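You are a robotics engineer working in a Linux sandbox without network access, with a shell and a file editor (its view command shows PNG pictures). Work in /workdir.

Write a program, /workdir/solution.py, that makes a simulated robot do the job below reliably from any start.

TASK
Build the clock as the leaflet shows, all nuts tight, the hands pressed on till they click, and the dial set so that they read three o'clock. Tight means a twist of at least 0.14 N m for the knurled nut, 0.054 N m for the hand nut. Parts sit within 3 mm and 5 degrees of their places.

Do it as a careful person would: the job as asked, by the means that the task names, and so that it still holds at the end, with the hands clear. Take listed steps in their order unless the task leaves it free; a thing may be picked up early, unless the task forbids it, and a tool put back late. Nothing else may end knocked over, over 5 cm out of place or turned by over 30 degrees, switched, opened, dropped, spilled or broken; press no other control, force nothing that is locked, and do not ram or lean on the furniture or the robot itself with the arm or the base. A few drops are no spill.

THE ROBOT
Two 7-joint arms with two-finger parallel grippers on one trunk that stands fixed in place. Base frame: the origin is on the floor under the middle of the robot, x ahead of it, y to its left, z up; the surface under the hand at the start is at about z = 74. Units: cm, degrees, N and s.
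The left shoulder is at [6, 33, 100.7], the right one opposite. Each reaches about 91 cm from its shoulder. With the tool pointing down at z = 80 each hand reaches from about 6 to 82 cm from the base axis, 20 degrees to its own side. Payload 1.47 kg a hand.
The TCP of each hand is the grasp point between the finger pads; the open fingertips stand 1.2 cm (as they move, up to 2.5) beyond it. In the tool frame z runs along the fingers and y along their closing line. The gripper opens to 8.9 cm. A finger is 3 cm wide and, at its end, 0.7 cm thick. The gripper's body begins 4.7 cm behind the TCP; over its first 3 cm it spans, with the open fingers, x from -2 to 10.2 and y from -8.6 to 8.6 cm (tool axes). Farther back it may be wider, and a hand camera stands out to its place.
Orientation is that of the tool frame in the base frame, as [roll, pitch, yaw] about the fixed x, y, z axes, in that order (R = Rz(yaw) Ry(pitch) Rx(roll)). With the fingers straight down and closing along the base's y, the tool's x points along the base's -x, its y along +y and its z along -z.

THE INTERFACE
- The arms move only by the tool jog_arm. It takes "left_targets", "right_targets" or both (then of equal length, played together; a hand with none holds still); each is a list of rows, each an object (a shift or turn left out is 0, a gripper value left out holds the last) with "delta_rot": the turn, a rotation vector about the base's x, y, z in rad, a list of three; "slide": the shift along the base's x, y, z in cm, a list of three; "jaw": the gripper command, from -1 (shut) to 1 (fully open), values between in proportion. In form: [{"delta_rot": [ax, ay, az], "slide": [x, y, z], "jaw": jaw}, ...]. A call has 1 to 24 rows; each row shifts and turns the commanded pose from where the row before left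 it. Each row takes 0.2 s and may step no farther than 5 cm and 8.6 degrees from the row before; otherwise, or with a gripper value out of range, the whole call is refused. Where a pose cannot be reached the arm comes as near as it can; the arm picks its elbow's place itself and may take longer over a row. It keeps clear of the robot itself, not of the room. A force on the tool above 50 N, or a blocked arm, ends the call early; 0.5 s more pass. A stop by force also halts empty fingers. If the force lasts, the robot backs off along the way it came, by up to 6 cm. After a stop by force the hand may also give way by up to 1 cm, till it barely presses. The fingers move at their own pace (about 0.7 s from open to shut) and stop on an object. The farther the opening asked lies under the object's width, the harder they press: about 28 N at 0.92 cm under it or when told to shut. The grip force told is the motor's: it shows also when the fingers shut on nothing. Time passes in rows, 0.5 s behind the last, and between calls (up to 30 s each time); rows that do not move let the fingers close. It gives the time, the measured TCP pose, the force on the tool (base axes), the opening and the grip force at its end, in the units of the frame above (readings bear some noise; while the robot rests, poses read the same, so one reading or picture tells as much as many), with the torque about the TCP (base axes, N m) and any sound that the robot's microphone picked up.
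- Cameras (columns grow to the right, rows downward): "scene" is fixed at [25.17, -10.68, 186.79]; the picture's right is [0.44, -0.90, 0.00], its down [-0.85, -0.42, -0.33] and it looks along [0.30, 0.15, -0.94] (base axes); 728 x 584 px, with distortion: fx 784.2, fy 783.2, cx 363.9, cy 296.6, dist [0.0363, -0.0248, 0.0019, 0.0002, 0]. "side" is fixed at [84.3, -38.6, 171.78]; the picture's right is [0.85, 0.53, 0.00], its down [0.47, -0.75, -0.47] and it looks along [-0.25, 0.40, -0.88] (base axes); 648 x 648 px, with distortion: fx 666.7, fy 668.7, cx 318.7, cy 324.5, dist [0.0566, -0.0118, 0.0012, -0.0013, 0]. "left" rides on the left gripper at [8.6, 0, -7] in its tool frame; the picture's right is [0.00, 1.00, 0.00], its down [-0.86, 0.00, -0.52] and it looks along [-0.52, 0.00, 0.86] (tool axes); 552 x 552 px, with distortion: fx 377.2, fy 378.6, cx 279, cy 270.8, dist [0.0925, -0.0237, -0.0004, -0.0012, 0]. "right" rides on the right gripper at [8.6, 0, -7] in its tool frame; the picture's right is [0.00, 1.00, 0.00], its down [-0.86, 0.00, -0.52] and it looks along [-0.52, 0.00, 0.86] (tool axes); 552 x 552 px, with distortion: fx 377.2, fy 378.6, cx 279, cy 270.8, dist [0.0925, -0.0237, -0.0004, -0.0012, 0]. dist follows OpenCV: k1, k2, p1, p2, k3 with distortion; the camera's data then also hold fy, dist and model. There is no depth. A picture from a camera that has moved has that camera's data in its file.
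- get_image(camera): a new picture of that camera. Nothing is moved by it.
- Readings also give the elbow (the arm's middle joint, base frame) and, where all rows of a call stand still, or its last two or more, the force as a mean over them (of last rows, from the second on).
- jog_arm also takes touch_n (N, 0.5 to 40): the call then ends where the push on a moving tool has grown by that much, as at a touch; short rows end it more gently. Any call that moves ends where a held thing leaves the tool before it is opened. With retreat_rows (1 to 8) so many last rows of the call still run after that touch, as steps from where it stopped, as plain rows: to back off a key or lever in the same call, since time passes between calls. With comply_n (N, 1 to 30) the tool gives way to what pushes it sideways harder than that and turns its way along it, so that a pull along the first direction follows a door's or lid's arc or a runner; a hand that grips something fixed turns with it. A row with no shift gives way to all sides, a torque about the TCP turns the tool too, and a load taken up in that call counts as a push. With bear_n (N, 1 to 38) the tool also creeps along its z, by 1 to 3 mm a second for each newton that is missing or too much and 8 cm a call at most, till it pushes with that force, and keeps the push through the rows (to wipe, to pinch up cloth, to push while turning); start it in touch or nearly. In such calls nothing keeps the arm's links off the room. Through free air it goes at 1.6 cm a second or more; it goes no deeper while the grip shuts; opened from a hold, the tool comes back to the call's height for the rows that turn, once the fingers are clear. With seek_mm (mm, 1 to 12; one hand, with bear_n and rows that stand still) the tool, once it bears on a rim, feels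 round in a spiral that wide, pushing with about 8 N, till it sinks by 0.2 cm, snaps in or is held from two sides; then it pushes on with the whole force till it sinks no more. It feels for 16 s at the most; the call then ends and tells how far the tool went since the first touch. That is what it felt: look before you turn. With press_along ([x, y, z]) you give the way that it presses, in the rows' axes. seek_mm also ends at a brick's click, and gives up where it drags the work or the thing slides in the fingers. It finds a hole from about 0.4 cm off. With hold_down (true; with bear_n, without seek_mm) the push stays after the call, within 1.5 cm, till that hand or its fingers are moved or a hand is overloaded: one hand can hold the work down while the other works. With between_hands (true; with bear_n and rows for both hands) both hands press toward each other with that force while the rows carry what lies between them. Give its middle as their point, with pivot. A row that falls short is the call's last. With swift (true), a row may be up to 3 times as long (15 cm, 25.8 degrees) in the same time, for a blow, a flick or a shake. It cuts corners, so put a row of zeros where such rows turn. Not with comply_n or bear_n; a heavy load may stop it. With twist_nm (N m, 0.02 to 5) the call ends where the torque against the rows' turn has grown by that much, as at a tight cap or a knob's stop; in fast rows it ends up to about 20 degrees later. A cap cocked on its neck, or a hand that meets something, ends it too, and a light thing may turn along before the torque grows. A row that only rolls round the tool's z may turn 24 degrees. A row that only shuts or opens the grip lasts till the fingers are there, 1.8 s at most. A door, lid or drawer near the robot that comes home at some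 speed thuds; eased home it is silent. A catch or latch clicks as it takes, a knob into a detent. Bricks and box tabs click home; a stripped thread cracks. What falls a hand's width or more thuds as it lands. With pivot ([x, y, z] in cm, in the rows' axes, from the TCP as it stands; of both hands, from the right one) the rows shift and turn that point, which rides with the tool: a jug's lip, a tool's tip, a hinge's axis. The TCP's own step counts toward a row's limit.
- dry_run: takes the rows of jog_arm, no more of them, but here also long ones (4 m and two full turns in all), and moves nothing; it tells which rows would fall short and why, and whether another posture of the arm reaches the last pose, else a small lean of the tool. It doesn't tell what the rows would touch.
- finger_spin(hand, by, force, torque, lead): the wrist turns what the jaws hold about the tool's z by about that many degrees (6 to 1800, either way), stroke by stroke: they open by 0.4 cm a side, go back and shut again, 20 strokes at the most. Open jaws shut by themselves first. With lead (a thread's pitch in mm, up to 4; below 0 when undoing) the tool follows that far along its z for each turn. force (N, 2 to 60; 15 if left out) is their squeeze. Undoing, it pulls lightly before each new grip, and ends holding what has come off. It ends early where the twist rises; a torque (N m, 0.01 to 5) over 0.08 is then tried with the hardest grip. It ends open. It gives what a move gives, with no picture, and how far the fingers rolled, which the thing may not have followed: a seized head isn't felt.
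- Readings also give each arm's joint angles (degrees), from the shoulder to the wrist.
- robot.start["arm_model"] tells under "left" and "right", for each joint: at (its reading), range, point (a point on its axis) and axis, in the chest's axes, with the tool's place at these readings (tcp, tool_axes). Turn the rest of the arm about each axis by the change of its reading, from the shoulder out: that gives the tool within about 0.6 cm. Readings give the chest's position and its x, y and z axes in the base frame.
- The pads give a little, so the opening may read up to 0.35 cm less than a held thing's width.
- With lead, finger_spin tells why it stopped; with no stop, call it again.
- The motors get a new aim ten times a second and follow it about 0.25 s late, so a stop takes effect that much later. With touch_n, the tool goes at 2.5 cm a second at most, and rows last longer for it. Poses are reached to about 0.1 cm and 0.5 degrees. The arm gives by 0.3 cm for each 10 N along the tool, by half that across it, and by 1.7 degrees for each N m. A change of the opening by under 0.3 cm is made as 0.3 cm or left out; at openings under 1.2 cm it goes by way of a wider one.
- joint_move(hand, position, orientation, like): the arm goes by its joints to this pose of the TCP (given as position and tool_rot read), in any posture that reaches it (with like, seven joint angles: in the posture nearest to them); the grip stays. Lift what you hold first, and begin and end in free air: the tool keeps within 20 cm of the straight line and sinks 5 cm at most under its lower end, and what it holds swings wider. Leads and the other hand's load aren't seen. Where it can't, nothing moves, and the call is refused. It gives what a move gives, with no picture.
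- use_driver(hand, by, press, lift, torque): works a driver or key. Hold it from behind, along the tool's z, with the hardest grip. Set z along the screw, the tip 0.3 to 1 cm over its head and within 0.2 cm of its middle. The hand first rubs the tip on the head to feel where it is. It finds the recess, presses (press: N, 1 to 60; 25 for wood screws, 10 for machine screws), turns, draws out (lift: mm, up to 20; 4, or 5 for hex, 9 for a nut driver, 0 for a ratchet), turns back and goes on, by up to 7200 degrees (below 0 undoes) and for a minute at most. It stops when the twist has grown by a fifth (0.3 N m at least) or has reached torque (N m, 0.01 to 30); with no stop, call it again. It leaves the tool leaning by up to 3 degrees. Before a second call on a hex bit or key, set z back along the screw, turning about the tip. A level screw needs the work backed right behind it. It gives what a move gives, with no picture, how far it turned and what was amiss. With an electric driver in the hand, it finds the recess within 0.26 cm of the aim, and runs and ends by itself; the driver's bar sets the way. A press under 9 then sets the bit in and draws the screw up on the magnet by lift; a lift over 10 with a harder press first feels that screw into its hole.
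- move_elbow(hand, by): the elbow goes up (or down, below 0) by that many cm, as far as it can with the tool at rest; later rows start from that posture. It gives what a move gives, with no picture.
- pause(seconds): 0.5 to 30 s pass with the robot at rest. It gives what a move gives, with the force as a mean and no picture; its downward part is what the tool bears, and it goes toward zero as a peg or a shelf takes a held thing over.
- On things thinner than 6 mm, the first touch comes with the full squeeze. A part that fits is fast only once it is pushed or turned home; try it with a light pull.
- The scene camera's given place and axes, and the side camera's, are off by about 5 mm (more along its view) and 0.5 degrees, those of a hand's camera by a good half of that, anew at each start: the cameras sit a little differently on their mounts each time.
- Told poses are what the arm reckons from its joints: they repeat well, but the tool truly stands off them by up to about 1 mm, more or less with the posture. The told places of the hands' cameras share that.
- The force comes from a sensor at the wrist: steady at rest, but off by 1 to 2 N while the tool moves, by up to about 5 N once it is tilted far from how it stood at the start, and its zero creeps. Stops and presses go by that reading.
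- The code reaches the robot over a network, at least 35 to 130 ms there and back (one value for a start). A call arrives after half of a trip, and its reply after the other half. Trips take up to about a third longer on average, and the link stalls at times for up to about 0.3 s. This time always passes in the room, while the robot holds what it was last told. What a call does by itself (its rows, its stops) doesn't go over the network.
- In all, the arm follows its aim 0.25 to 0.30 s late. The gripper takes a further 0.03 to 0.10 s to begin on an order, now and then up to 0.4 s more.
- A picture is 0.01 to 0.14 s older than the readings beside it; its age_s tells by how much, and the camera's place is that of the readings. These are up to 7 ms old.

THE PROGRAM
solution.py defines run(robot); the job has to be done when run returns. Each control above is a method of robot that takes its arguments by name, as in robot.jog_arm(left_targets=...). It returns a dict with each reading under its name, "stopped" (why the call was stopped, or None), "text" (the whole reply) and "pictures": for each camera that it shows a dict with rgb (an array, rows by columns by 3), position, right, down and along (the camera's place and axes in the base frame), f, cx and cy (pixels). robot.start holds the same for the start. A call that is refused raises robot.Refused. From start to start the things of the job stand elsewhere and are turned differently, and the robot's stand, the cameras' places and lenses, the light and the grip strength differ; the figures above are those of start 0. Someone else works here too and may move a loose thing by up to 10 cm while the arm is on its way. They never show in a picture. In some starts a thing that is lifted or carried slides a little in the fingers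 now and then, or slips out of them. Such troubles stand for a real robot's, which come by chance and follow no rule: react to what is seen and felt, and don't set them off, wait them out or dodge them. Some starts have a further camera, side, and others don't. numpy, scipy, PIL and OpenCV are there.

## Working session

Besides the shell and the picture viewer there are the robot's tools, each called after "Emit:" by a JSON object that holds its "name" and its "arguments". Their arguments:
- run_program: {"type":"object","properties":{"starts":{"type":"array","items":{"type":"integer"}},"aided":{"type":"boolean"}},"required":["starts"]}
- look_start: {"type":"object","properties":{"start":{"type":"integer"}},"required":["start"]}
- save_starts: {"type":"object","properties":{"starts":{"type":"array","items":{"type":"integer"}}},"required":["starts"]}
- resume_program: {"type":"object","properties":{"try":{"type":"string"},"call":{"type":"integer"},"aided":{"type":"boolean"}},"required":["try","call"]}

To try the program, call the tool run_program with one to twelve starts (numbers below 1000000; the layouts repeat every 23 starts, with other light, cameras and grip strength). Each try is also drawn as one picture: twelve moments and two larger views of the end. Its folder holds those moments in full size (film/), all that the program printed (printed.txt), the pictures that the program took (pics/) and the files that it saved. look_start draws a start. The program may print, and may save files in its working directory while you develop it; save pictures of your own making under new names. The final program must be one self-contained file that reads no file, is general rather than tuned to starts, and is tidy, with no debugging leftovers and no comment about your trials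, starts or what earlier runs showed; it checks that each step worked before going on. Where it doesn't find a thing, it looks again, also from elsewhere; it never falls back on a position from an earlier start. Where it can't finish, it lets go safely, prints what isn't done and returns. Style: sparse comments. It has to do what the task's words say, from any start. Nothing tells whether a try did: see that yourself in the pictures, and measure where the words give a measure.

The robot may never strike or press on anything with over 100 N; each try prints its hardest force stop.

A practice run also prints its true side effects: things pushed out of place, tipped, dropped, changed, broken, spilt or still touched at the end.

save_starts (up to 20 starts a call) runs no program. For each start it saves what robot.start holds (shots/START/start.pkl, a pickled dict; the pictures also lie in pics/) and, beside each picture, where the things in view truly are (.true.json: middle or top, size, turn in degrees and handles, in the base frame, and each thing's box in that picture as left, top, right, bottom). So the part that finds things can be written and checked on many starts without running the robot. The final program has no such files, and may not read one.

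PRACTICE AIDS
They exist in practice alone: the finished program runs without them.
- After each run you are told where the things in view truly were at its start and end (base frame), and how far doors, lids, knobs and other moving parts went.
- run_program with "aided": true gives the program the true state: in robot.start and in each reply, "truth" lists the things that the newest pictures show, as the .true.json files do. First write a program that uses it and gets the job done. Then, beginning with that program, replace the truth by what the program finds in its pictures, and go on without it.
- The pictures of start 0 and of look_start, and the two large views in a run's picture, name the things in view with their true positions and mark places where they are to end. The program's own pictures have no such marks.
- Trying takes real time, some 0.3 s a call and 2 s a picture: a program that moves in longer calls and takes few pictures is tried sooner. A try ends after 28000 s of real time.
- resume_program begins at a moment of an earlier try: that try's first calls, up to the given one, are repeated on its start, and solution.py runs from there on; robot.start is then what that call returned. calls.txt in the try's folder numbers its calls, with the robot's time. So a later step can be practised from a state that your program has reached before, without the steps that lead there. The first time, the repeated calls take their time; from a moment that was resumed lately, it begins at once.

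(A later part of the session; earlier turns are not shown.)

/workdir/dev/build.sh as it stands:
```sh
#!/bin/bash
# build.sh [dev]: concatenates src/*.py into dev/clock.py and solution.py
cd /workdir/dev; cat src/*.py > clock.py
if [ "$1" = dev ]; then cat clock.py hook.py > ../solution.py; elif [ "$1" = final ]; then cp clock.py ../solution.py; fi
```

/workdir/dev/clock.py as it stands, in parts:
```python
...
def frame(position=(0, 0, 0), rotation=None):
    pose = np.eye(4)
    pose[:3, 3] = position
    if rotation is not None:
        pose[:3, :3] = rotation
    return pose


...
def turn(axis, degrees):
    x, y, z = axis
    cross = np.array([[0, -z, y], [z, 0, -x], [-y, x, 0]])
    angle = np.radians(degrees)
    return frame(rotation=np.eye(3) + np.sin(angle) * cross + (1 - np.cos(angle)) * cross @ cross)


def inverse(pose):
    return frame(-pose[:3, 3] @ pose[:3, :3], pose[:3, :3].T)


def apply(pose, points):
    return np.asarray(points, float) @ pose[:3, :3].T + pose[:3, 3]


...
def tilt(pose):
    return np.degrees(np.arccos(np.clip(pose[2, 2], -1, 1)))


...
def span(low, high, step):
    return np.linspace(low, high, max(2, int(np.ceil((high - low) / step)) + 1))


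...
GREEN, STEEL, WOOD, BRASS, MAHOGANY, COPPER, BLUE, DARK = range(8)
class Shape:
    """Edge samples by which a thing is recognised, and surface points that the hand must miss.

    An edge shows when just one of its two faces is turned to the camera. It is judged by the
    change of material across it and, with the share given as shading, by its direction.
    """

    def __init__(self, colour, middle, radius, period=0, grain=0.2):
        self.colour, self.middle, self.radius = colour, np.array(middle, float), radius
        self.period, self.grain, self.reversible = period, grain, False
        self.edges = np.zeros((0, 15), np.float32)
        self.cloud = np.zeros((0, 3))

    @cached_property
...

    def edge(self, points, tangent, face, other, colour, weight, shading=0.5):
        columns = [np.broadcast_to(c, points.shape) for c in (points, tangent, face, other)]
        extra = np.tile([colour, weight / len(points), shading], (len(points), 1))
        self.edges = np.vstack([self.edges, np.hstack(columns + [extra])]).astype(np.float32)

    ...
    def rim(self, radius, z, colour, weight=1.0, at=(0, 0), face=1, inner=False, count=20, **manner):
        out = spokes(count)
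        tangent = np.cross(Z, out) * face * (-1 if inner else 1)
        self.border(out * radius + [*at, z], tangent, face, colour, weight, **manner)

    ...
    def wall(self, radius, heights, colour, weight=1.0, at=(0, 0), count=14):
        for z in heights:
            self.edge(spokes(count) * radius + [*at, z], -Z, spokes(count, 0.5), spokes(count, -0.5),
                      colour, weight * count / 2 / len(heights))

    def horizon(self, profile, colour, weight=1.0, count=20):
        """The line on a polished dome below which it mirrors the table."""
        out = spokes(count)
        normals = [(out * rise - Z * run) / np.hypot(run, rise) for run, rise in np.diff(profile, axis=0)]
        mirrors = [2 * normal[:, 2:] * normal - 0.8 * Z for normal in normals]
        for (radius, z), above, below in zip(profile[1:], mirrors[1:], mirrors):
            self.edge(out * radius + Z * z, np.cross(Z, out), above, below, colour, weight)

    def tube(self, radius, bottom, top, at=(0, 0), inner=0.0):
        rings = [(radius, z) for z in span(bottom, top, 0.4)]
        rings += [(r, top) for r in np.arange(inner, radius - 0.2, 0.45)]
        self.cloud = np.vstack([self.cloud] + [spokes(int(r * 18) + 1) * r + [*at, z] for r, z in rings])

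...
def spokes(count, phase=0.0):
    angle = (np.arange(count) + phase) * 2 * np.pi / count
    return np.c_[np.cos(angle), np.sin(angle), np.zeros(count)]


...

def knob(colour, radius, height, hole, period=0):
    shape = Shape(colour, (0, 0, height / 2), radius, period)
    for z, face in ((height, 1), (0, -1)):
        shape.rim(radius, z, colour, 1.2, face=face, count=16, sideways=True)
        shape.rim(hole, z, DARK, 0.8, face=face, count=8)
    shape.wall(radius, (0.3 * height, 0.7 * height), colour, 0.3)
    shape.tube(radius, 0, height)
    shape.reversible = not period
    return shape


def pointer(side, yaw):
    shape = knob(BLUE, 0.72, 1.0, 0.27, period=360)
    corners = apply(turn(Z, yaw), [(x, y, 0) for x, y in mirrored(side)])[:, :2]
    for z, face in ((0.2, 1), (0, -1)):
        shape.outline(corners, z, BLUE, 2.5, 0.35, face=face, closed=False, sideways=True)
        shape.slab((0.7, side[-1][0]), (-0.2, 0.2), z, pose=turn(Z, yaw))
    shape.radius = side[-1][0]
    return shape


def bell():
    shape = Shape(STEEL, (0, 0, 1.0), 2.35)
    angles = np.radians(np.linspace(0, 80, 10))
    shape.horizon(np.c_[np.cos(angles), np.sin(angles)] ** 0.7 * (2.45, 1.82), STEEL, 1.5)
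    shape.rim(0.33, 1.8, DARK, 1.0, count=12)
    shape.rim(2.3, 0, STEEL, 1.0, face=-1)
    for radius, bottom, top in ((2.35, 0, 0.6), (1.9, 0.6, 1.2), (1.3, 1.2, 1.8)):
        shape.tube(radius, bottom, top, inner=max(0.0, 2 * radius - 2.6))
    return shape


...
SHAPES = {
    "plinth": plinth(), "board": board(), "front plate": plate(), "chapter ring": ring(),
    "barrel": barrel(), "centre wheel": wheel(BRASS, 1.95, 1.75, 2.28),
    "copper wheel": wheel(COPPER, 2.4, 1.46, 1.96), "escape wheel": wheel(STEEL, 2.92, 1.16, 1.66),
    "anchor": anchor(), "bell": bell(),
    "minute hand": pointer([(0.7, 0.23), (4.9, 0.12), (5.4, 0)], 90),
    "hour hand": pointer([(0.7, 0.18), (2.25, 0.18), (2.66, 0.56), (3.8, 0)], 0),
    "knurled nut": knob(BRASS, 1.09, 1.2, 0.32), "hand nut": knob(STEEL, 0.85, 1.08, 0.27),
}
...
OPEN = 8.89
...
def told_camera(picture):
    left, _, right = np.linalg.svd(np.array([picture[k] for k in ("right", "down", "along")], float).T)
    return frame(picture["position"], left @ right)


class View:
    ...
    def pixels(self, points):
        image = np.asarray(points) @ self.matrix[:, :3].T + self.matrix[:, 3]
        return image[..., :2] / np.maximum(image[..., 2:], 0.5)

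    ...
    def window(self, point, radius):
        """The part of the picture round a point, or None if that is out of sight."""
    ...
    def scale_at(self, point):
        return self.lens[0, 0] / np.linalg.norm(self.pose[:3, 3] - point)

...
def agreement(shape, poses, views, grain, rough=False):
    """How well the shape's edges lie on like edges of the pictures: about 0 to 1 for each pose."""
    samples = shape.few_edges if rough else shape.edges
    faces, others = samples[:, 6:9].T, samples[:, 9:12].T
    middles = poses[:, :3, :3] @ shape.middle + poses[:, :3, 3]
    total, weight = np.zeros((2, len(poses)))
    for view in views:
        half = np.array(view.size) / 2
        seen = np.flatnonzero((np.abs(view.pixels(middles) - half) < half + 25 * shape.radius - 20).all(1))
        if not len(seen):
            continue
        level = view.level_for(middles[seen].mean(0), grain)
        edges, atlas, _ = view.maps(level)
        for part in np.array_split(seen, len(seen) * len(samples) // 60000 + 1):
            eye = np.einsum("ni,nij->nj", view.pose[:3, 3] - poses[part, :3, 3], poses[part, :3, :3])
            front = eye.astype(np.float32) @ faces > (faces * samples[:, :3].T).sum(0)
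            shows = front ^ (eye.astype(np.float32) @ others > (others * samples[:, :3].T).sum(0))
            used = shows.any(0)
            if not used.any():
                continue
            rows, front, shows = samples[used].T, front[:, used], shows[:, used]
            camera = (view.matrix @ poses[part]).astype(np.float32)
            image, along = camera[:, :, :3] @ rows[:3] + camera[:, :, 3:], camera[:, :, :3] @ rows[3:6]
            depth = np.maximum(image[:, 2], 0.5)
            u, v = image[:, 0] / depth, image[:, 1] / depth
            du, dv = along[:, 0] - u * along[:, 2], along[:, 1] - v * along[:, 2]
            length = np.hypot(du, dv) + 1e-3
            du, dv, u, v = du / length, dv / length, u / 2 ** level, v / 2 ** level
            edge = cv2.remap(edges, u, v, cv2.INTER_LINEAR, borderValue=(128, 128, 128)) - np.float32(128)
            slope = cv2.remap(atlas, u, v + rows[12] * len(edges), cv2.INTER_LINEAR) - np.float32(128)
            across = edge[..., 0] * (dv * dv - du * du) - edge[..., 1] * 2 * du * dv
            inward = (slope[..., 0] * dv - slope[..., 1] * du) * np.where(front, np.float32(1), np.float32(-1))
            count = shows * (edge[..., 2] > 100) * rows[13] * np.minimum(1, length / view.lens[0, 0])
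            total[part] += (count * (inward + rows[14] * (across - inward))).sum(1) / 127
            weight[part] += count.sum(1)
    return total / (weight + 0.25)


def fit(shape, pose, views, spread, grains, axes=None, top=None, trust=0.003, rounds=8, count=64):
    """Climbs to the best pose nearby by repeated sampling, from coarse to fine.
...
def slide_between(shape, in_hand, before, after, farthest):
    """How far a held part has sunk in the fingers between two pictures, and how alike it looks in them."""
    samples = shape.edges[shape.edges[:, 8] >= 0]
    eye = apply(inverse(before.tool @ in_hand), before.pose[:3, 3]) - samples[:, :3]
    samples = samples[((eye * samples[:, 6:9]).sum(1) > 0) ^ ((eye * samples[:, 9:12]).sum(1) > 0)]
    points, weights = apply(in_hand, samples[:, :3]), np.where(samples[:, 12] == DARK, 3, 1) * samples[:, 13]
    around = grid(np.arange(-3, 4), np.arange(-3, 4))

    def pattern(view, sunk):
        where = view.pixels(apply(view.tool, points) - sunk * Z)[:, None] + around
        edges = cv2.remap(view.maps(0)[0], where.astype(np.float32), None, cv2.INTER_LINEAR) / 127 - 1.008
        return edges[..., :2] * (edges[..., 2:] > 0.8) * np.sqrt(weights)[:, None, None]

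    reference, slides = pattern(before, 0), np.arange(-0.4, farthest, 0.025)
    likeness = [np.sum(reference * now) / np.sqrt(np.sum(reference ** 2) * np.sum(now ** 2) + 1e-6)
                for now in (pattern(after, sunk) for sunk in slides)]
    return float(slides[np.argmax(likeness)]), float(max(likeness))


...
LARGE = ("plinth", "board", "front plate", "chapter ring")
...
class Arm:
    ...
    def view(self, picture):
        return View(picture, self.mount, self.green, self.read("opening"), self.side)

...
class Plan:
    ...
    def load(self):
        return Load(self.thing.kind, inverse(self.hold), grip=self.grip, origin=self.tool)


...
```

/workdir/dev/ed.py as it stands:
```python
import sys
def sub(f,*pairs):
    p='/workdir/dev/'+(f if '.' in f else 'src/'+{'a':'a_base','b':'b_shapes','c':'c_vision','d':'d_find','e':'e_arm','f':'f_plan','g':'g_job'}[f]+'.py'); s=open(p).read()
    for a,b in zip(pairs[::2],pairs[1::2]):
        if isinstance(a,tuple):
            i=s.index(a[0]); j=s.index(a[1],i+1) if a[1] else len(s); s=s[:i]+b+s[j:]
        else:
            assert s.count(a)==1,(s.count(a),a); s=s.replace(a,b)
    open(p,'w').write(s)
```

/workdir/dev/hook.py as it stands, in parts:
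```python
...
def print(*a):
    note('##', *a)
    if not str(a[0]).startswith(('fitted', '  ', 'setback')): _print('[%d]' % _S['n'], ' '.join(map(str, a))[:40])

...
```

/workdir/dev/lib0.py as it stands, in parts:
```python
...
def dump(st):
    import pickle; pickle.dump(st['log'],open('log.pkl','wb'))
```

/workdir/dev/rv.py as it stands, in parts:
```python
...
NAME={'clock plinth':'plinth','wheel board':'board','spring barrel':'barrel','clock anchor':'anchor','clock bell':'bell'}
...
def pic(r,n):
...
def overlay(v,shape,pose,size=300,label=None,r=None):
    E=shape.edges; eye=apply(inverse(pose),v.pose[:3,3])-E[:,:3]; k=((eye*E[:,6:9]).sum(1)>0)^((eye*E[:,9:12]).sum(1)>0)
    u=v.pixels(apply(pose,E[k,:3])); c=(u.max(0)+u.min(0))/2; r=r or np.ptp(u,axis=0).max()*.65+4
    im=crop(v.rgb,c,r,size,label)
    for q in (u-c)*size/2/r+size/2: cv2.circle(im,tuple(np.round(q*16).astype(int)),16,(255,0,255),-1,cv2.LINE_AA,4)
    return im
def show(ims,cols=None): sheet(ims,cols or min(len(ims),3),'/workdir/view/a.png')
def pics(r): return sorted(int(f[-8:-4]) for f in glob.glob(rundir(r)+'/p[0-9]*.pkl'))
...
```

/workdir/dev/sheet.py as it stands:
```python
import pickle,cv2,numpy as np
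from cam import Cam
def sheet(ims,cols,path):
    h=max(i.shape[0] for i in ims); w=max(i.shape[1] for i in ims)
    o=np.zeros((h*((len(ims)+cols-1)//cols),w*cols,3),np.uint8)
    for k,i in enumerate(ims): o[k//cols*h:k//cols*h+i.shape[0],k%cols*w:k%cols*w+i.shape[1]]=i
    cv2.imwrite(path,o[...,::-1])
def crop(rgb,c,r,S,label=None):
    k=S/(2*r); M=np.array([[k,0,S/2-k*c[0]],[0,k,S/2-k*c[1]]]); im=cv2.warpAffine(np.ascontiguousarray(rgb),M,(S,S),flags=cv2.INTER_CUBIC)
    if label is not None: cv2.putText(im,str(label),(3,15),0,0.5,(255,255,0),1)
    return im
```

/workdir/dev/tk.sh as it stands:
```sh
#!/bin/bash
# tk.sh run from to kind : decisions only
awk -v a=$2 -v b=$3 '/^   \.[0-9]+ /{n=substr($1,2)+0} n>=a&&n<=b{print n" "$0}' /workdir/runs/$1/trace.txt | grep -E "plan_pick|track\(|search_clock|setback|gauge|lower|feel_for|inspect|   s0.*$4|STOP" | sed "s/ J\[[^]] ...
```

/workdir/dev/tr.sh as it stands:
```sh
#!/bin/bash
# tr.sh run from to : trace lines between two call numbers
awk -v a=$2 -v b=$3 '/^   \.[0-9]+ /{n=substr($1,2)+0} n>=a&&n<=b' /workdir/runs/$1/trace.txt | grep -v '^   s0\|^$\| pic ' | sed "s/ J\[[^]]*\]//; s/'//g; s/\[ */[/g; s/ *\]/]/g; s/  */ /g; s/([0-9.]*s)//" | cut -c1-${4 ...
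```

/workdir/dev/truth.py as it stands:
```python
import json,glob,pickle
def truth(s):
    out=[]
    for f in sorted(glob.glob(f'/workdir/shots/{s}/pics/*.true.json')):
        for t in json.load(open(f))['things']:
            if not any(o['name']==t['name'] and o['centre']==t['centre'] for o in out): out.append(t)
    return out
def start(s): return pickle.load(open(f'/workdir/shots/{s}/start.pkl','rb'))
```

```bash
cd /workdir/dev; ./tk.sh 026_start132 780 1270 "knurled nut" 140 | head -70
```

```text
782 s0.73 [61.23 8.46 74.] y0 t0 | err [-11.47 -12.74 0.] y0.0 T 0
782 s0.79 [72.97 -45.54 74.] y0 t0 | err [0.17 -0.14 0.] y0.0 T 0
782 plan_pick: cost 0.5 right direct True w2.2+1.5 pitch 0 lean 0
782 plan_pick: cost 0.5 right direct True w2.2+1.5 pitch 0 lean 0
785 track: True s0.76 [72.91 -45.61 74.] y0 t0
787 track: True s0.73 [72.88 -45.6 74.] y0 t0
791 gauge: s0.74 inhand [-0.04 0. 2.72] lean 0.0 [72.84 -45.57 74.03] y-0 t0
805 lower: True dz -0.02 off [-0.31 -0.1]
809 inspect: s0.59 dz 0.21 yaw 20.0 [56.45 -2.11 81.38] y-45 t0
809 plan_pick: cost 0.8 left direct True w4.7+1.5 pitch 0 lean 0
814 track: True s0.52 bell at [60.36 20.4 75.] y0 t0
816 track: True s0.53 bell at [60.37 20.41 75.] y0 t0
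820 gauge: s0.44 inhand [0.03 0.01 2.37] lean 0.0 bell at [60.41 20.37 75.07] y-0 t0
830 lower: True dz 0.09 off [0.03 -0.14]
834 inspect: s0.29 dz 0.24 yaw 10.0 bell at [61.46 1.27 78.82] y-54 t0
834 plan_pick: cost 0.9 left direct True w2.2+1.5 pitch 0 lean 0
838 track: True s0.69 [61.34 8.51 74.] y0 t0
840 track: True s0.66 [61.35 8.52 74.] y0 t0
844 gauge: s0.48 inhand [0.04 -0. 2.72] lean 0.0 [61.32 8.57 74.04] y-0 t0 | err [-0.08 0.17 0.04] y0.0 T 180
846 ## setback: TEST drop of the knurled nut
876 s0.82 [56.27 7.96 74.] y0 t0 | err [-0.13 0.06 0.] y0.0 T 180
876 plan_pick: cost 1.1 left direct True w2.2+1.5 pitch 0 lean 0
879 track: True s0.70 [56.4 8. 74.] y0 t0 | err [0. 0.1 0.] y0.0 T 180
881 track: True s0.66 [56.39 8. 74.] y0 t0 | err [-0.01 0.1 0.] y0.0 T 180
885 gauge: s0.46 inhand [0.04 -0.01 2.72] lean 0.0 [56.38 8.07 74.01] y-0 t0 | err [-0.02 0.17 0.01] y0.0 T 180
898 .898 1581s jog_a l3 {seek_mm: 3, bear_n: 4} p[61.28 1.25 83.12] F[0.4 0.2 0.8] w2.21 STOP : it sank and bears again, or is held from two
899 lower: False dz -0.55 off [-0.15 -0.21]
910 .910 1599s jog_a l3 {seek_mm: 3, bear_n: 4} p[61.28 1.24 83.1] F[1. 0.3 1.1] w2.21 STOP : it sank and bears again, or is held from two s
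911 lower: False dz -0.53 off [-0.13 -0.23]
914 ## setback: the knurled nut does not go onto its pin
949 s0.88 [41.86 3.05 74.] y0 t0 | err [-0.14 0.05 0.] y0.0 T 180
955 search_clock: s0.36 [60.91 -18.47 76.81] y24 t72 | err [-2.91 -2.52 -5.41] y0.0 T 0
955 plan_pick: cost 0.9 left direct True w2.2+1.5 pitch 0 lean 0
959 track: True s0.71 [42.06 2.97 74.] y0 t0 | err [0.06 -0.03 0.] y0.0 T 180
961 track: True s0.66 [42.05 2.95 74.] y0 t0 | err [0.05 -0.05 0.] y0.0 T 180
965 gauge: s0.44 inhand [0.04 0.01 2.72] lean 0.0 [42.11 2.9 74.07] y0 t0 | err [0.11 -0.1 0.07] y0.0 T 180
976 .976 1709s jog_a l3 {seek_mm: 3, bear_n: 4} p[61.28 1.18 83.41] F[0.3 0.9 1.3] w2.11 STOP : it sank and bears again, or is held from two
977 lower: False dz -0.51 off [-0.04 -0.41]
988 .988 1730s jog_a l3 {seek_mm: 3, bear_n: 4} p[61.25 1.17 83.42] F[0.7 0.5 0.6] w2.11 STOP : it sank and bears again, or is held from two
989 lower: False dz -0.50 off [-0.12 -0.43]
992 ## setback: the knurled nut does not go onto its pin
996 .996 1744s jog_a l11 {touch_n: 3.5} p[36.03 -2.98 77.03] F[0.7 0.4 0.5] w2.11 STOP : the force on the tool changed by as much as was ask
1026 s0.82 [36.33 -2.95 74.] y0 t0 | err [0.33 -0.15 0.] y0.0 T 180
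1032 search_clock: s0.38 [53.49 -2.98 76.96] y22 t72 | err [-3.42 -1.03 -5.26] y0.0 T 0
1032 plan_pick: cost 0.9 left direct True w2.2+1.5 pitch 0 lean 0
1037 track: True s0.70 [36.03 -2.84 74.] y0 t0 | err [0.03 -0.04 0.] y0.0 T 180
1039 track: True s0.65 [36.04 -2.85 74.] y0 t0 | err [0.04 -0.05 0.] y0.0 T 180
1043 gauge: s0.44 inhand [0. 0.02 2.72] lean 0.0 [36.04 -2.85 73.99] y0 t0 | err [0.03 -0.06 -0.01] y0.0 T 180
1055 .1055 1831s jog_a l3 {seek_mm: 3, bear_n: 4} p[61.24 1.19 83.06] F[0.4 0.8 1.2] w2.21 STOP : it sank and bears again, or is held from t
1056 lower: False dz -0.62 off [-0.15 -0.2]
1067 lower: False dz -0.51 off [-0.13 -0.13]
1069 ## setback: the knurled nut does not go onto its pin
1103 s0.91 [33.33 -14.84 74.] y0 t0 | err [-2.67 -12.04 0.] y0.0 T 180
1109 search_clock: s0.35 [60.92 -18.38 77.04] y30 t72
1109 plan_pick: cost 0.9 left direct True w2.2+1.5 pitch 0 lean 0
1113 track: True s0.71 [33.04 -14.85 74.] y0 t0
1115 track: True s0.67 [33.05 -14.85 74.] y0 t0
1119 gauge: s0.43 inhand [0.07 -0.01 2.72] lean 0.0 [33.11 -14.86 73.99] y0 t0 | err [0.01 -0.05 -0.01] y0.0 T 180
1131 .1131 1950s jog_a l3 {seek_mm: 3, bear_n: 4} p[61.36 1.24 83.11] F[0.6 0.5 0.6] w2.21 STOP : it sank and bears again, or is held from t
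1132 lower: False dz -0.55 off [-0.06 -0.27]
1143 lower: False dz -0.62 off [-0.04 -0.16]
1145 ## setback: the knurled nut does not go onto its pin
1179 s0.87 [41.82 3.24 74.] y0 t0 | err [-0.18 0.04 0.] y0.0 T 180
1185 search_clock: s0.33 [60.92 -18.43 76.95] y24 t72 | err [-2.89 -2.48 -5.27] y0.0 T 0
1185 plan_pick: cost 0.9 left direct True w2.2+1.5 pitch 0 lean 0
1190 track: True s0.70 [41.98 3.16 74.] y0 t0 | err [-0.02 -0.04 0.] y0.0 T 180
1192 track: True s0.65 [42. 3.17 74.] y0 t0 | err [-0. -0.03 0.] y0.0 T 180
1196 gauge: s0.45 inhand [0.09 -0. 2.72] lean 0.0 [42.01 3.12 74.06] y-0 t0 | err [0.01 -0.08 0.06] y0.0 T 180
1197 .1197 2050s jog_a l6 {touch_n: 8} p[41.99 3.15 79.79] F[0.7 0.2 0.2] w0.00 STOP : the held thing left the tool; the commanded pose is n
1197 ## setback: the knurled nut slipped out of the fingers
```

```bash
cd /workdir/runs; for d in 0[12]*; do [ -f $d/trace.txt ] && awk -v d=$d '/^   \.[0-9]+ /{n=substr($1,2)+0} /^gauge.* nut at.*true tilt 1[5-8][0-9]/{f=1; k=($0~/knurled/)?"kn":"hn"} /^gauge.*true tilt [0-9] /{f=0} f&&/^lower/{print d, n, k, $2,$3,$4; f=0}' $d/trace.txt; done; cd ../dev; ./tr.sh 026_start132 886 901 170
```

```text
025_start97 519 kn True dz -0.09
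026_start118 1505 kn False dz -0.90
026_start118 1582 kn False dz -0.71
026_start118 1934 hn True dz -0.43
026_start119 1496 kn False dz -0.88
026_start119 1573 kn False dz -0.85
026_start128 1114 kn True dz -0.18
026_start132 899 kn False dz -0.55
026_start132 977 kn False dz -0.51
026_start132 1056 kn False dz -0.62
026_start132 1132 kn False dz -0.55
026_start132 1249 kn False dz -0.59
 .886 1557s jog_a l6 {touch_n: 8} p[56.39 7.97 79.79] F[0.6 0.7 -0.3] w2.21 
 .887 1562s jog_a l19 p[68.63 11.75 78.94] F[0.6 0.5 -0.3] w2.21 
 .888 1566s jog_a l18 p[61.72 1.27 89.43] F[0.7 0.7 0.] w2.21 
 .889 1567s jog_a l2 p[61.71 1.26 89.42] F[0.8 0.7 -0.2] w2.21 
recheck: slid 0.00 knurled nut at [61.72 1.26 86.71] y146 t0 | err [-0.08 -0.14 0.01] y0.0 true tilt 180 foot 86.7
track_plinth: s0.46 plinth at [61.18 -8.5 73.92] y-64 t0 | err [-0.02 0.1 -0.03] y-0.4 true tilt 0 foot 74.0
 .891 1568s jog_a l2 p[61.39 1.37 89.26] F[0.4 0.4 0.1] w2.21 
 .892 1570s jog_a l7 {touch_n: 6} p[61.44 1.38 85.18] F[0.5 0.7 0.1] w2.21 
recheck: slid 0.00 knurled nut at [61.44 1.39 82.49] y146 t0 | err [-0.06 -0.1 0.09] y0.0 true tilt 180 foot 82.4
track_plinth: s0.43 plinth at [61.19 -8.49 73.93] y-64 t0 | err [-0.01 0.11 -0.02] y-0.3 true tilt 0 foot 74.0
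 .894 1572s jog_a l4 p[61.42 1.35 84.45] F[0.5 0.7 -0.1] w2.21 
 .895 1574s jog_a l8 {comply_n: 2, bear_n: 4} p[61.47 1.33 84.43] F[-0.1 1.3 3.3] w2.21 
 .896 1576s jog_a l7 {comply_n: 2, bear_n: 4} p[61.48 1.32 84.43] F[0. 1.2 3.1] w2.21 
recheck: slid 0.00 knurled nut at [61.44 1.36 81.7] y146 t0 | err [-0.16 -0.15 0.] y0.0 true tilt 180 foot 81.7
 .898 1581s jog_a l3 {seek_mm: 3, bear_n: 4} p[61.28 1.25 83.12] F[0.4 0.2 0.8] w2.21 STOP stopped in row 3 (left hand): it sank and bears again, or is held from two side
 {the left tool went since the first touch: [-0.2, -0.07, -1.31], stopped in row 3 (left hand): it sank and bears again, or is held from two sides; the commanded pose is 
 .899 1582s jog_a l3 {comply_n: 2, bear_n: 4} p[61.28 1.24 83.12] F[-0.6 1.2 3.6] w2.21 
lower: False dz -0.55 off [-0.15 -0.21]
 .900 1583s jog_a l1 p[61.28 1.24 83.12] F[0.1 0.7 2.8] w2.21 
 .901 1586s jog_a l10 {touch_n: 8, comply_n: 2} p[61.3 1.29 85.31] F[0.4 0.4 -0.4] w2.21 
```

```bash
cd /workdir/dev; export OMP_NUM_THREADS=1; ./build.sh dev >/dev/null; cat > v1.py <<'E'
from rv import *
ims=[]
for r,n,at in (('026_start132',785,(72.9,-45.6,74.6)),('026_start132',787,(72.9,-45.6,74.6)),('026_start132',791,(72.9,-45.6,74.6)),('026_start132',879,(56.4,8,74.6)),('026_start132',881,(56.4,8,74.6)),('026_start132',885,(56.4,8,74.6))):
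    v=pic(r,n); ims.append(crop(v.rgb,v.pixels(np.array(at)),2*v.scale_at(np.array(at)),330,str(n)))
show(ims)
E
python v1.py
```

```text
(no output)
```

View /workdir/view/a.png

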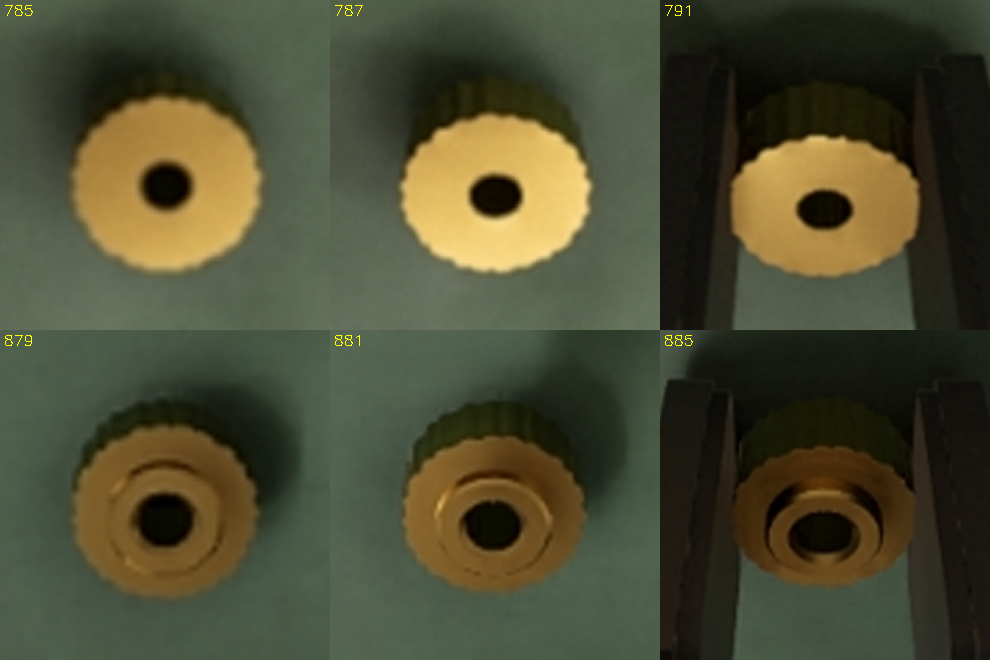

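```bash
cd /workdir/dev; export OMP_NUM_THREADS=1; cat > v2.py <<'E'
# index of all odd-lying parts in pictures of recent runs
from rv import *
import re
out=[]
for d in sorted(glob.glob('/workdir/runs/02[0-9]_*'))+sorted(glob.glob('/workdir/runs/01[5-9]_*')):
    if not os.path.exists(d+'/trace.txt') or not glob.glob(d+'/state*.pkl'): continue
    r=os.path.basename(d); w={'l':OPEN,'r':OPEN}; info={}
    for l in open(d+'/trace.txt'):
        if m:=re.match(r'   \.\d+ \d+s \S+ ([lr])\d+ .* w([\d.]+) J',l): w[m[1]]=float(m[2])
        if m:=re.match(r'   \.(\d+) pic (\w+)',l): info[int(m[1])]=(m[2],w[m[2][0]])
    for n in pics(r):
        p,T,rep=pickle.load(open(d+'/p%04d.pkl'%n,'rb'))
        if n not in info: continue
        cam=told_camera(p)
        for t in T:
            k=NAME.get(t['name'],t['name'])
            if k not in SHAPES: continue
            q=apply(inverse(cam),t['centre']); 
            if q[2]<1: continue
            u=q[:2]/q[2]*p['f']+(p['cx'],p['cy'])
            if (u>25).all() and (u<527).all(): out.append((r,n,k,tuple(t['centre']),t['tilt'],t['yaw'],float(np.linalg.norm(q)),tuple(u),info[n][0],info[n][1]))
pickle.dump(out,open('index.pkl','wb')); print(len(out))
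E
time python v2.py; cat > v3.py <<'E'
from rv import *
I=pickle.load(open('index.pkl','rb'))
def cases(kind,lo,hi,dmax=99,zmax=99,wmin=0):
    G={}
    for e in I:
        if e[2]==kind and lo<=e[4]<=hi and e[6]<dmax and e[3][2]<zmax and e[9]>=wmin: G.setdefault((e[0],round(e[3][0]),round(e[3][1])),[]).append(e)
    return G
def tile(e,rad=2,size=200):
    v=pic(e[0],e[1]); c=np.array(e[3]); return crop(v.rgb,v.pixels(c),rad*v.scale_at(c),size,'%s %d t%d'%(e[0][1:3]+e[0][9:],e[1],e[4]))
if __name__=='__main__':
    ims=[]
    for kind,lo,hi in (('knurled nut',40,130),('hand nut',40,130),('hand nut',150,180),('hand nut',0,3)):
        G=cases(kind,lo,hi,22,76,2.9); print(kind,lo,len(G))
        L=sorted([min(g,key=lambda e:e[6]) for g in G.values()],key=lambda e:e[6])[:5]
        ims+=[tile(e) for e in L]+[np.zeros((200,200,3),np.uint8)]*(5-len(L))
    show(ims,5)
E
python v3.py
```

```text
51638
knurled nut 40 1
hand nut 40 0
hand nut 150 2
hand nut 0 40
real	0m23.192s
user	0m5.541s
sys	0m2.966s
```

View /workdir/view/a.png

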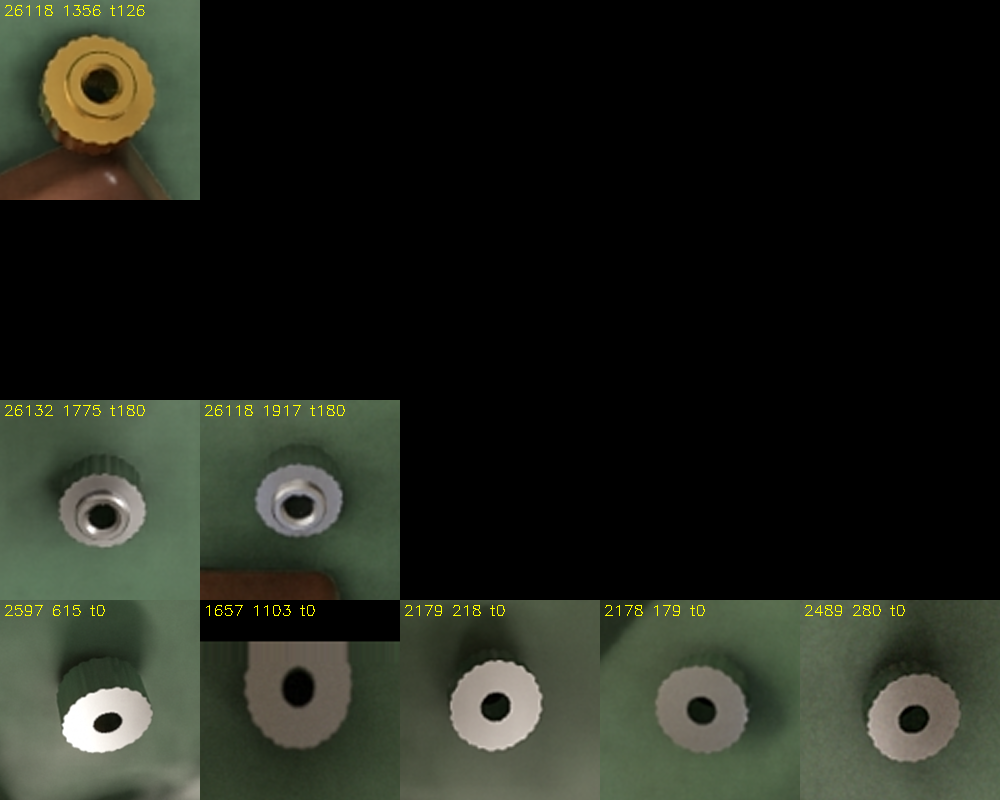

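```bash
cd /workdir/dev; export OMP_NUM_THREADS=1; cat > v4.py <<'E'
from v3 import *
def ringfit(V,pose,r0,z0,colour,inner=False):
    best=[]
    for r in np.arange(r0-.15,r0+.16,.02):
        for z in np.arange(z0-.2,z0+.21,.04):
            s=Shape(colour,(0,0,.6),1.1); s.rim(r,z,colour,face=-1,count=40,shading=1,inner=inner)
            best.append((agreement(s,pose[None],V,.02)[0],r,z))
    return np.round(max(best),2)
ims=[]
for r,N,kind,H,R in (('026_start132',(879,881,885),'knurled nut',1.2,1.09),('026_start132',(1037,1039,1043),'knurled nut',1.2,1.09),('026_start118',(1915,1917,1921),'hand nut',1.08,.85),('026_start132',(1773,1775,1779),'hand nut',1.08,.85)):
    N=[n for n in pics(r) if N[0]-1<=n<=N[2]+1]; V=[pic(r,n) for n in N]
    t=[t for t in V[1].T if t['kind']==kind and t['tilt']>170][0]; print(N,t['size'],t['foot_top_z'])
    c=np.array(t['centre']); pose=frame(c+H/2*Z)@turn(X,180)
    s=Shape(SHAPES[kind].colour,(0,0,.6),1.1); s.rim(R,.3,s.colour,face=-1,count=30)
    W=[v.window(c,2) for v in V]
    pose,sc=fit(s,pose,W,(.1,.1,.1,0,0,0),(.1,.05,.02)); zk=pose[2,3]-.3
    print('knurl underside z',zk-74,'err',pose[:3,3]-c,sc)
    print(' collar',ringfit(W,pose,.6 if R>1 else .5,0,s.colour),'cs',ringfit(W,pose,.42 if R>1 else .36,0,s.colour,True))
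    for v in V[-1:]+V[:1]:
        o=Shape(0,(0,0,0),1); o.rim(R,.3,0,face=-1); o.rim(.62 if R>1 else .5,0,0,face=-1); o.rim(.41 if R>1 else .36,0,0,face=-1)
        ims.append(overlay(v,o,pose,250))
show(ims,4)
E
python v4.py
```

```text
[879, 881, 885] [2.1, 2.1, 1.2] [74.0, 75.2]
knurl underside z 0.8927838688270242 err [-0.01 -0.    0.59] 0.6514661167700044
 collar [0.38 0.63 0.08] cs [0.84 0.33 0.08]
[1037, 1039, 1043] [2.1, 2.1, 1.2] [74.0, 75.2]
knurl underside z 0.9539082794892693 err [-0.03  0.02  0.65] 0.6578499591749788
 collar [ 0.38  0.67 -0.08] cs [0.73 0.33 0.08]
[1915, 1917, 1921] [1.6, 1.6, 1.1] [74.0, 75.1]
knurl underside z 0.8719999539556653 err [-0.21 -0.04  0.67] 0.8757060841815394
 collar [0.53 0.35 0.  ] cs [0.75 0.29 0.12]
[1773, 1775, 1779] [1.6, 1.6, 1.1] [74.0, 75.1]
knurl underside z 0.8447214009851081 err [-0.05  0.03  0.64] 0.7592876140463135
 collar [0.49 0.35 0.  ] cs [0.66 0.27 0.08]
```

View /workdir/view/a.png

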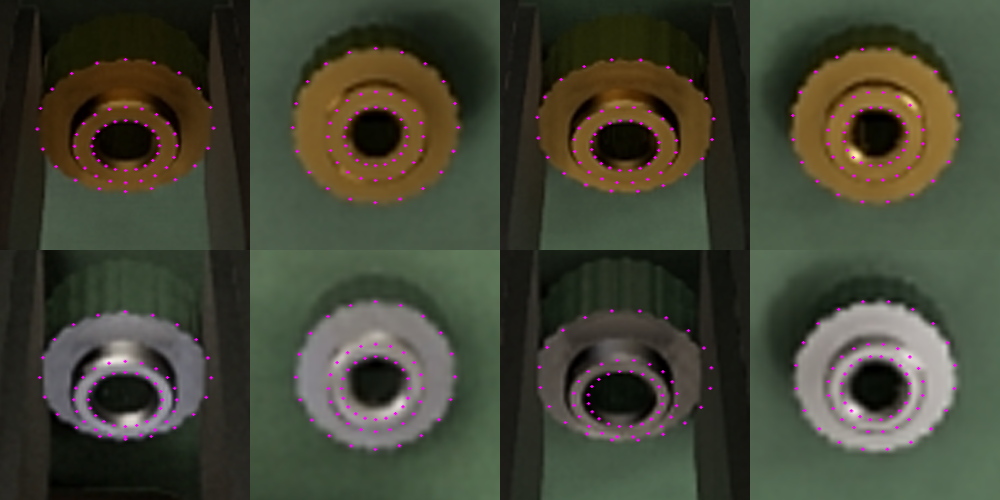

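```bash
cd /workdir/dev; export OMP_NUM_THREADS=1; cat > v5.py <<'E'
from v3 import *
ims=[]
for kind,lo,hi,rad in (('hand nut',40,130,2.2),('knurled nut',40,130,2.2),('bell',100,180,4)):
    G=cases(kind,lo,hi,60,77.5,2.9); print(kind,lo,[(k,len(g),g[0][4]) for k,g in G.items()])
    L=[]
    for g in G.values(): 
        g=sorted(g,key=lambda e:e[6]); L+=[g[0],g[len(g)//2]]
    L=L[:12 if kind=='hand nut' else 6]
    ims+=[tile(e,rad,165) for e in L]+[np.zeros((165,165,3),np.uint8)]*(-len(L)%6)
show(ims,6)
E
python v5.py
```

```text
hand nut 40 [(('026_start128', 60, -25), 55, 90), (('026_start136', 52, -59), 13, 90)]
knurled nut 40 [(('026_start118', 54, -16), 21, 126)]
bell 100 [(('026_start118', 56, 14), 41, 165), (('026_start118', 57, 12), 12, 180), (('026_start118', 37, 18), 11, 180), (('026_start119', 64, 13), 86, 180)]
```

View /workdir/view/a.png

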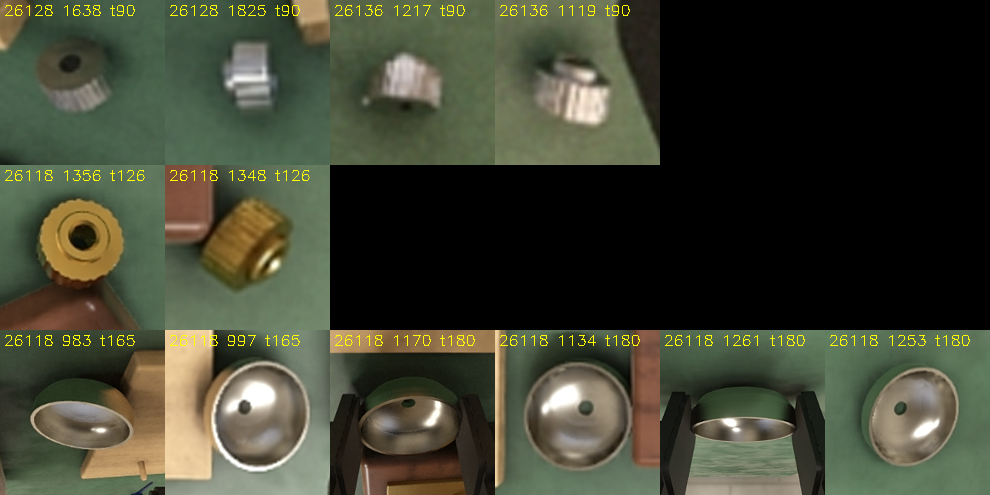

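```bash
cd /workdir/dev; export OMP_NUM_THREADS=1 PYTHONPATH=.; mkdir -p old/v026 && cp src/*.py old/v026/ && cp clock.py old/clock026.py; cat tracks.py; grep -n "reversible\|horizon" src/*.py
```

```text
# recorded track calls: (run, kind, pics, reported pose)
import glob,re,os
def tracks(pattern,kinds):
    for d in sorted(glob.glob('/workdir/runs/'+pattern)):
        r=os.path.basename(d); last=[]
        if not os.path.exists(d+'/trace.txt'): continue
        for l in open(d+'/trace.txt'):
            if m:=re.match(r'   \.(\d+) pic',l): last.append(int(m[1]))
            if m:=re.match(r'track\(.*?\): (\w+) s([\d.]+) (.*?) at \[(.*?)\] y(\S+) t(\d+)(?:.*true tilt (\d+))?',l):
                if m[3] in kinds: yield r,m[3],last[-1],[float(x) for x in m[4].split()],float(m[5]),int(m[6]),m[7] and int(m[7]),float(m[2])
src/b_shapes.py:15:        self.period, self.grain, self.reversible = period, grain, False
src/b_shapes.py:30:        for up in ups[(np.abs(ups[:, 2]) if self.reversible else ups[:, 2]) < 0.97]:
src/b_shapes.py:80:    def horizon(self, profile, colour, weight=1.0, count=20):
src/b_shapes.py:167:    shape.reversible = not period
src/b_shapes.py:184:    shape.horizon(np.c_[np.cos(angles), np.sin(angles)] ** 0.7 * (2.45, 1.82), STEEL, 1.5)
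```

```bash
cd /workdir/dev; export OMP_NUM_THREADS=1 PYTHONPATH=.; cat > e1.py <<'E'
from ed import sub
sub('b',
"""    An edge shows when just one of its two faces is turned to the camera. It is judged by the
    change of material across it and, with the share given as shading, by its direction.
""","""    An edge shows when just one of its two faces shows its colour to the camera. It is judged by
    the change of material across it and, with the share given as shading, by its direction.
    An edge of negative weight is one that must not be there.
""",
"def __init__(self, colour, middle, radius, period=0, grain=0.2):","def __init__(self, colour, middle, radius, period=0, grain=0.2, polished=False):",
"self.period, self.grain, self.reversible = period, grain, False","self.period, self.grain, self.polished = period, grain, polished",
"ups[(np.abs(ups[:, 2]) if self.reversible else ups[:, 2]) < 0.97]","ups[ups[:, 2] < 0.97]",
"    def edge(self, points, tangent,",'''    def showing(self, points, normals, eyes, ups):
        """For each eye and up direction: which faces are turned to the eye and do not just mirror the table."""
        facing = eyes @ normals - (normals * points).sum(0)
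        if not self.polished:
            return facing > 0
        return np.maximum(0, facing) * (ups @ normals) > 0.4 * np.sum((eyes - self.middle) * ups, 1, keepdims=True)

    def edge(self, points, tangent,''',
("    def horizon(","    def tube("),'''    def lathe(self, profile, colour, weight=1.0, count=20):
        """The edges between the bands of a turned surface, given by radii and heights from the foot up."""
        out = spokes(count)
        normals = [(out * rise - Z * run) / np.hypot(run, rise) for run, rise in np.diff(profile, axis=0)]
        for (radius, z), above, below in zip(profile[1:], normals[1:], normals):
            self.edge(out * radius + Z * z, np.cross(Z, out), above, below, colour, weight)

''',
("def knob(","    corners = apply(turn(Z, yaw)"),'''def nut(colour, radius, height, hole, collar, neck):
    """A knurled body with a plain top, on a narrower collar."""
    shape = Shape(colour, (0, 0, height / 2), radius, polished=colour == STEEL)
    shape.lathe([(0, neck), (radius, neck), (radius, height), (0, height)], colour, 1.2, 16)
    shape.wall(radius, span(neck + 0.2, height - 0.2, 1), colour, 0.4)
    shape.rim(hole, height, DARK, 0.8, count=8)
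    shape.rim(collar, height - 0.1, colour, -1.2, count=12, shading=1)
    shape.rim(hole, 0.08, DARK, 0.8, face=-1, count=8)
    shape.rim(collar, 0.05, colour, 0.5, face=-1, count=12, shading=1)
    shape.wall(collar, [neck / 2], colour, 0.15)
    shape.tube(radius, neck, height)
    shape.tube(collar, 0, neck)
    return shape


def pointer(side, yaw):
    shape = Shape(BLUE, (0, 0, 0.5), side[-1][0], period=360)
    for z, face in ((1.0, 1), (0, -1)):
        shape.rim(0.72, z, BLUE, 1.2, face=face, count=16, sideways=True)
        shape.rim(0.27, z, DARK, 0.8, face=face, count=8)
    shape.wall(0.72, (0.3, 0.7), BLUE, 0.3)
    shape.tube(0.72, 0, 1.0)
''',
"    shape.radius = side[-1][0]\n","",
("    shape = Shape(STEEL, (0, 0, 1.0), 2.35)","    for radius, bottom, top in"),'''    shape = Shape(STEEL, (0, 0, 1.0), 2.35, polished=True)
    angles = np.radians(np.linspace(0, 80, 10))
    shape.lathe(np.c_[np.cos(angles), np.sin(angles)] ** 0.7 * (2.45, 1.82), STEEL, 1.5)
    shape.rim(0.33, 1.8, DARK, 1.0, count=12)
    shape.rim(0.33, 1.65, DARK, 0.5, face=-1, count=12)
    shape.rim(2.4, 0, STEEL, 2.0, face=-1, count=24)
''',
'''"knurled nut": knob(BRASS, 1.09, 1.2, 0.32), "hand nut": knob(STEEL, 0.85, 1.08, 0.27),''',
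'''"knurled nut": nut(BRASS, 1.09, 1.2, 0.32, 0.66, 0.3), "hand nut": nut(STEEL, 0.85, 1.08, 0.27, 0.53, 0.25),''')
sub('c',
"    faces, others = samples[:, 6:9].T, samples[:, 9:12].T\n","    points, faces, others = samples[:, :3].T, samples[:, 6:9].T, samples[:, 9:12].T\n",
("            eye = np.einsum(","            used = shows"),'''            eyes = np.einsum("ni,nij->nj", view.pose[:3, 3] - poses[part, :3, 3], poses[part, :3, :3])
            eyes, ups = eyes.astype(np.float32), poses[part, 2, :3].astype(np.float32)
            front = shape.showing(points, faces, eyes, ups)
            shows = front ^ shape.showing(points, others, eyes, ups)
''',
"weight[part] += count.sum(1)","weight[part] += np.maximum(0, count).sum(1)",
("    samples = shape.edges[shape.edges[:, 8] >= 0]","    points, weights = apply(in_hand"),'''    samples, pose = shape.edges[(shape.edges[:, 8] >= 0) & (shape.edges[:, 13] > 0)], before.tool @ in_hand
    outlook = apply(inverse(pose), [before.pose[:3, 3]]), pose[None, 2, :3]
    front, back = (shape.showing(samples[:, :3].T, samples[:, i:i + 3].T, *outlook)[0] for i in (6, 9))
    samples = samples[front ^ back]
''')
E
python e1.py; ./build.sh dev; sed -i 's/    E=shape.edges; eye=.*/    E=shape.edges; o=(apply(inverse(pose),[v.pose[:3,3]]),pose[None,2,:3]); k=(shape.showing(E[:,:3].T,E[:,6:9].T,*o)^shape.showing(E[:,:3].T,E[:,9:12].T,*o))[0]/' rv.py
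python - <<'E'
from rv import *
for k,s in SHAPES.items():
    if k not in LARGE: print(k,[round(tilt(a)) for a in s.attitudes])
E
```

```text
Traceback (most recent call last):
  File "<stdin>", line 1, in <module>
  File "/workdir/dev/rv.py", line 2, in <module>
    from clock import *
  File "/workdir/dev/clock.py", line 10, in <module>
    import cv2
ModuleNotFoundError: No module named 'cv2'
```

```bash
cd /workdir/dev; echo "PP=$PYTHONPATH"; export OMP_NUM_THREADS=1; python - <<'E'
from rv import *
for k,s in SHAPES.items():
    if k not in LARGE: print(k,[round(tilt(a)) for a in s.attitudes])
E
```

```text
barrel [121, 180]
centre wheel [125, 46, 180]
copper wheel [59, 126, 180]
escape wheel [70, 128, 180]
anchor [55, 86, 54, 142, 54, 68, 86, 86, 131, 147, 180]
bell [180]
minute hand [135, 90, 90, 90, 90, 90, 90, 180, 90]
hour hand [136, 136, 90, 90, 90, 90, 90, 90, 180, 90]
knurled nut [90, 180]
hand nut [90, 180]
```

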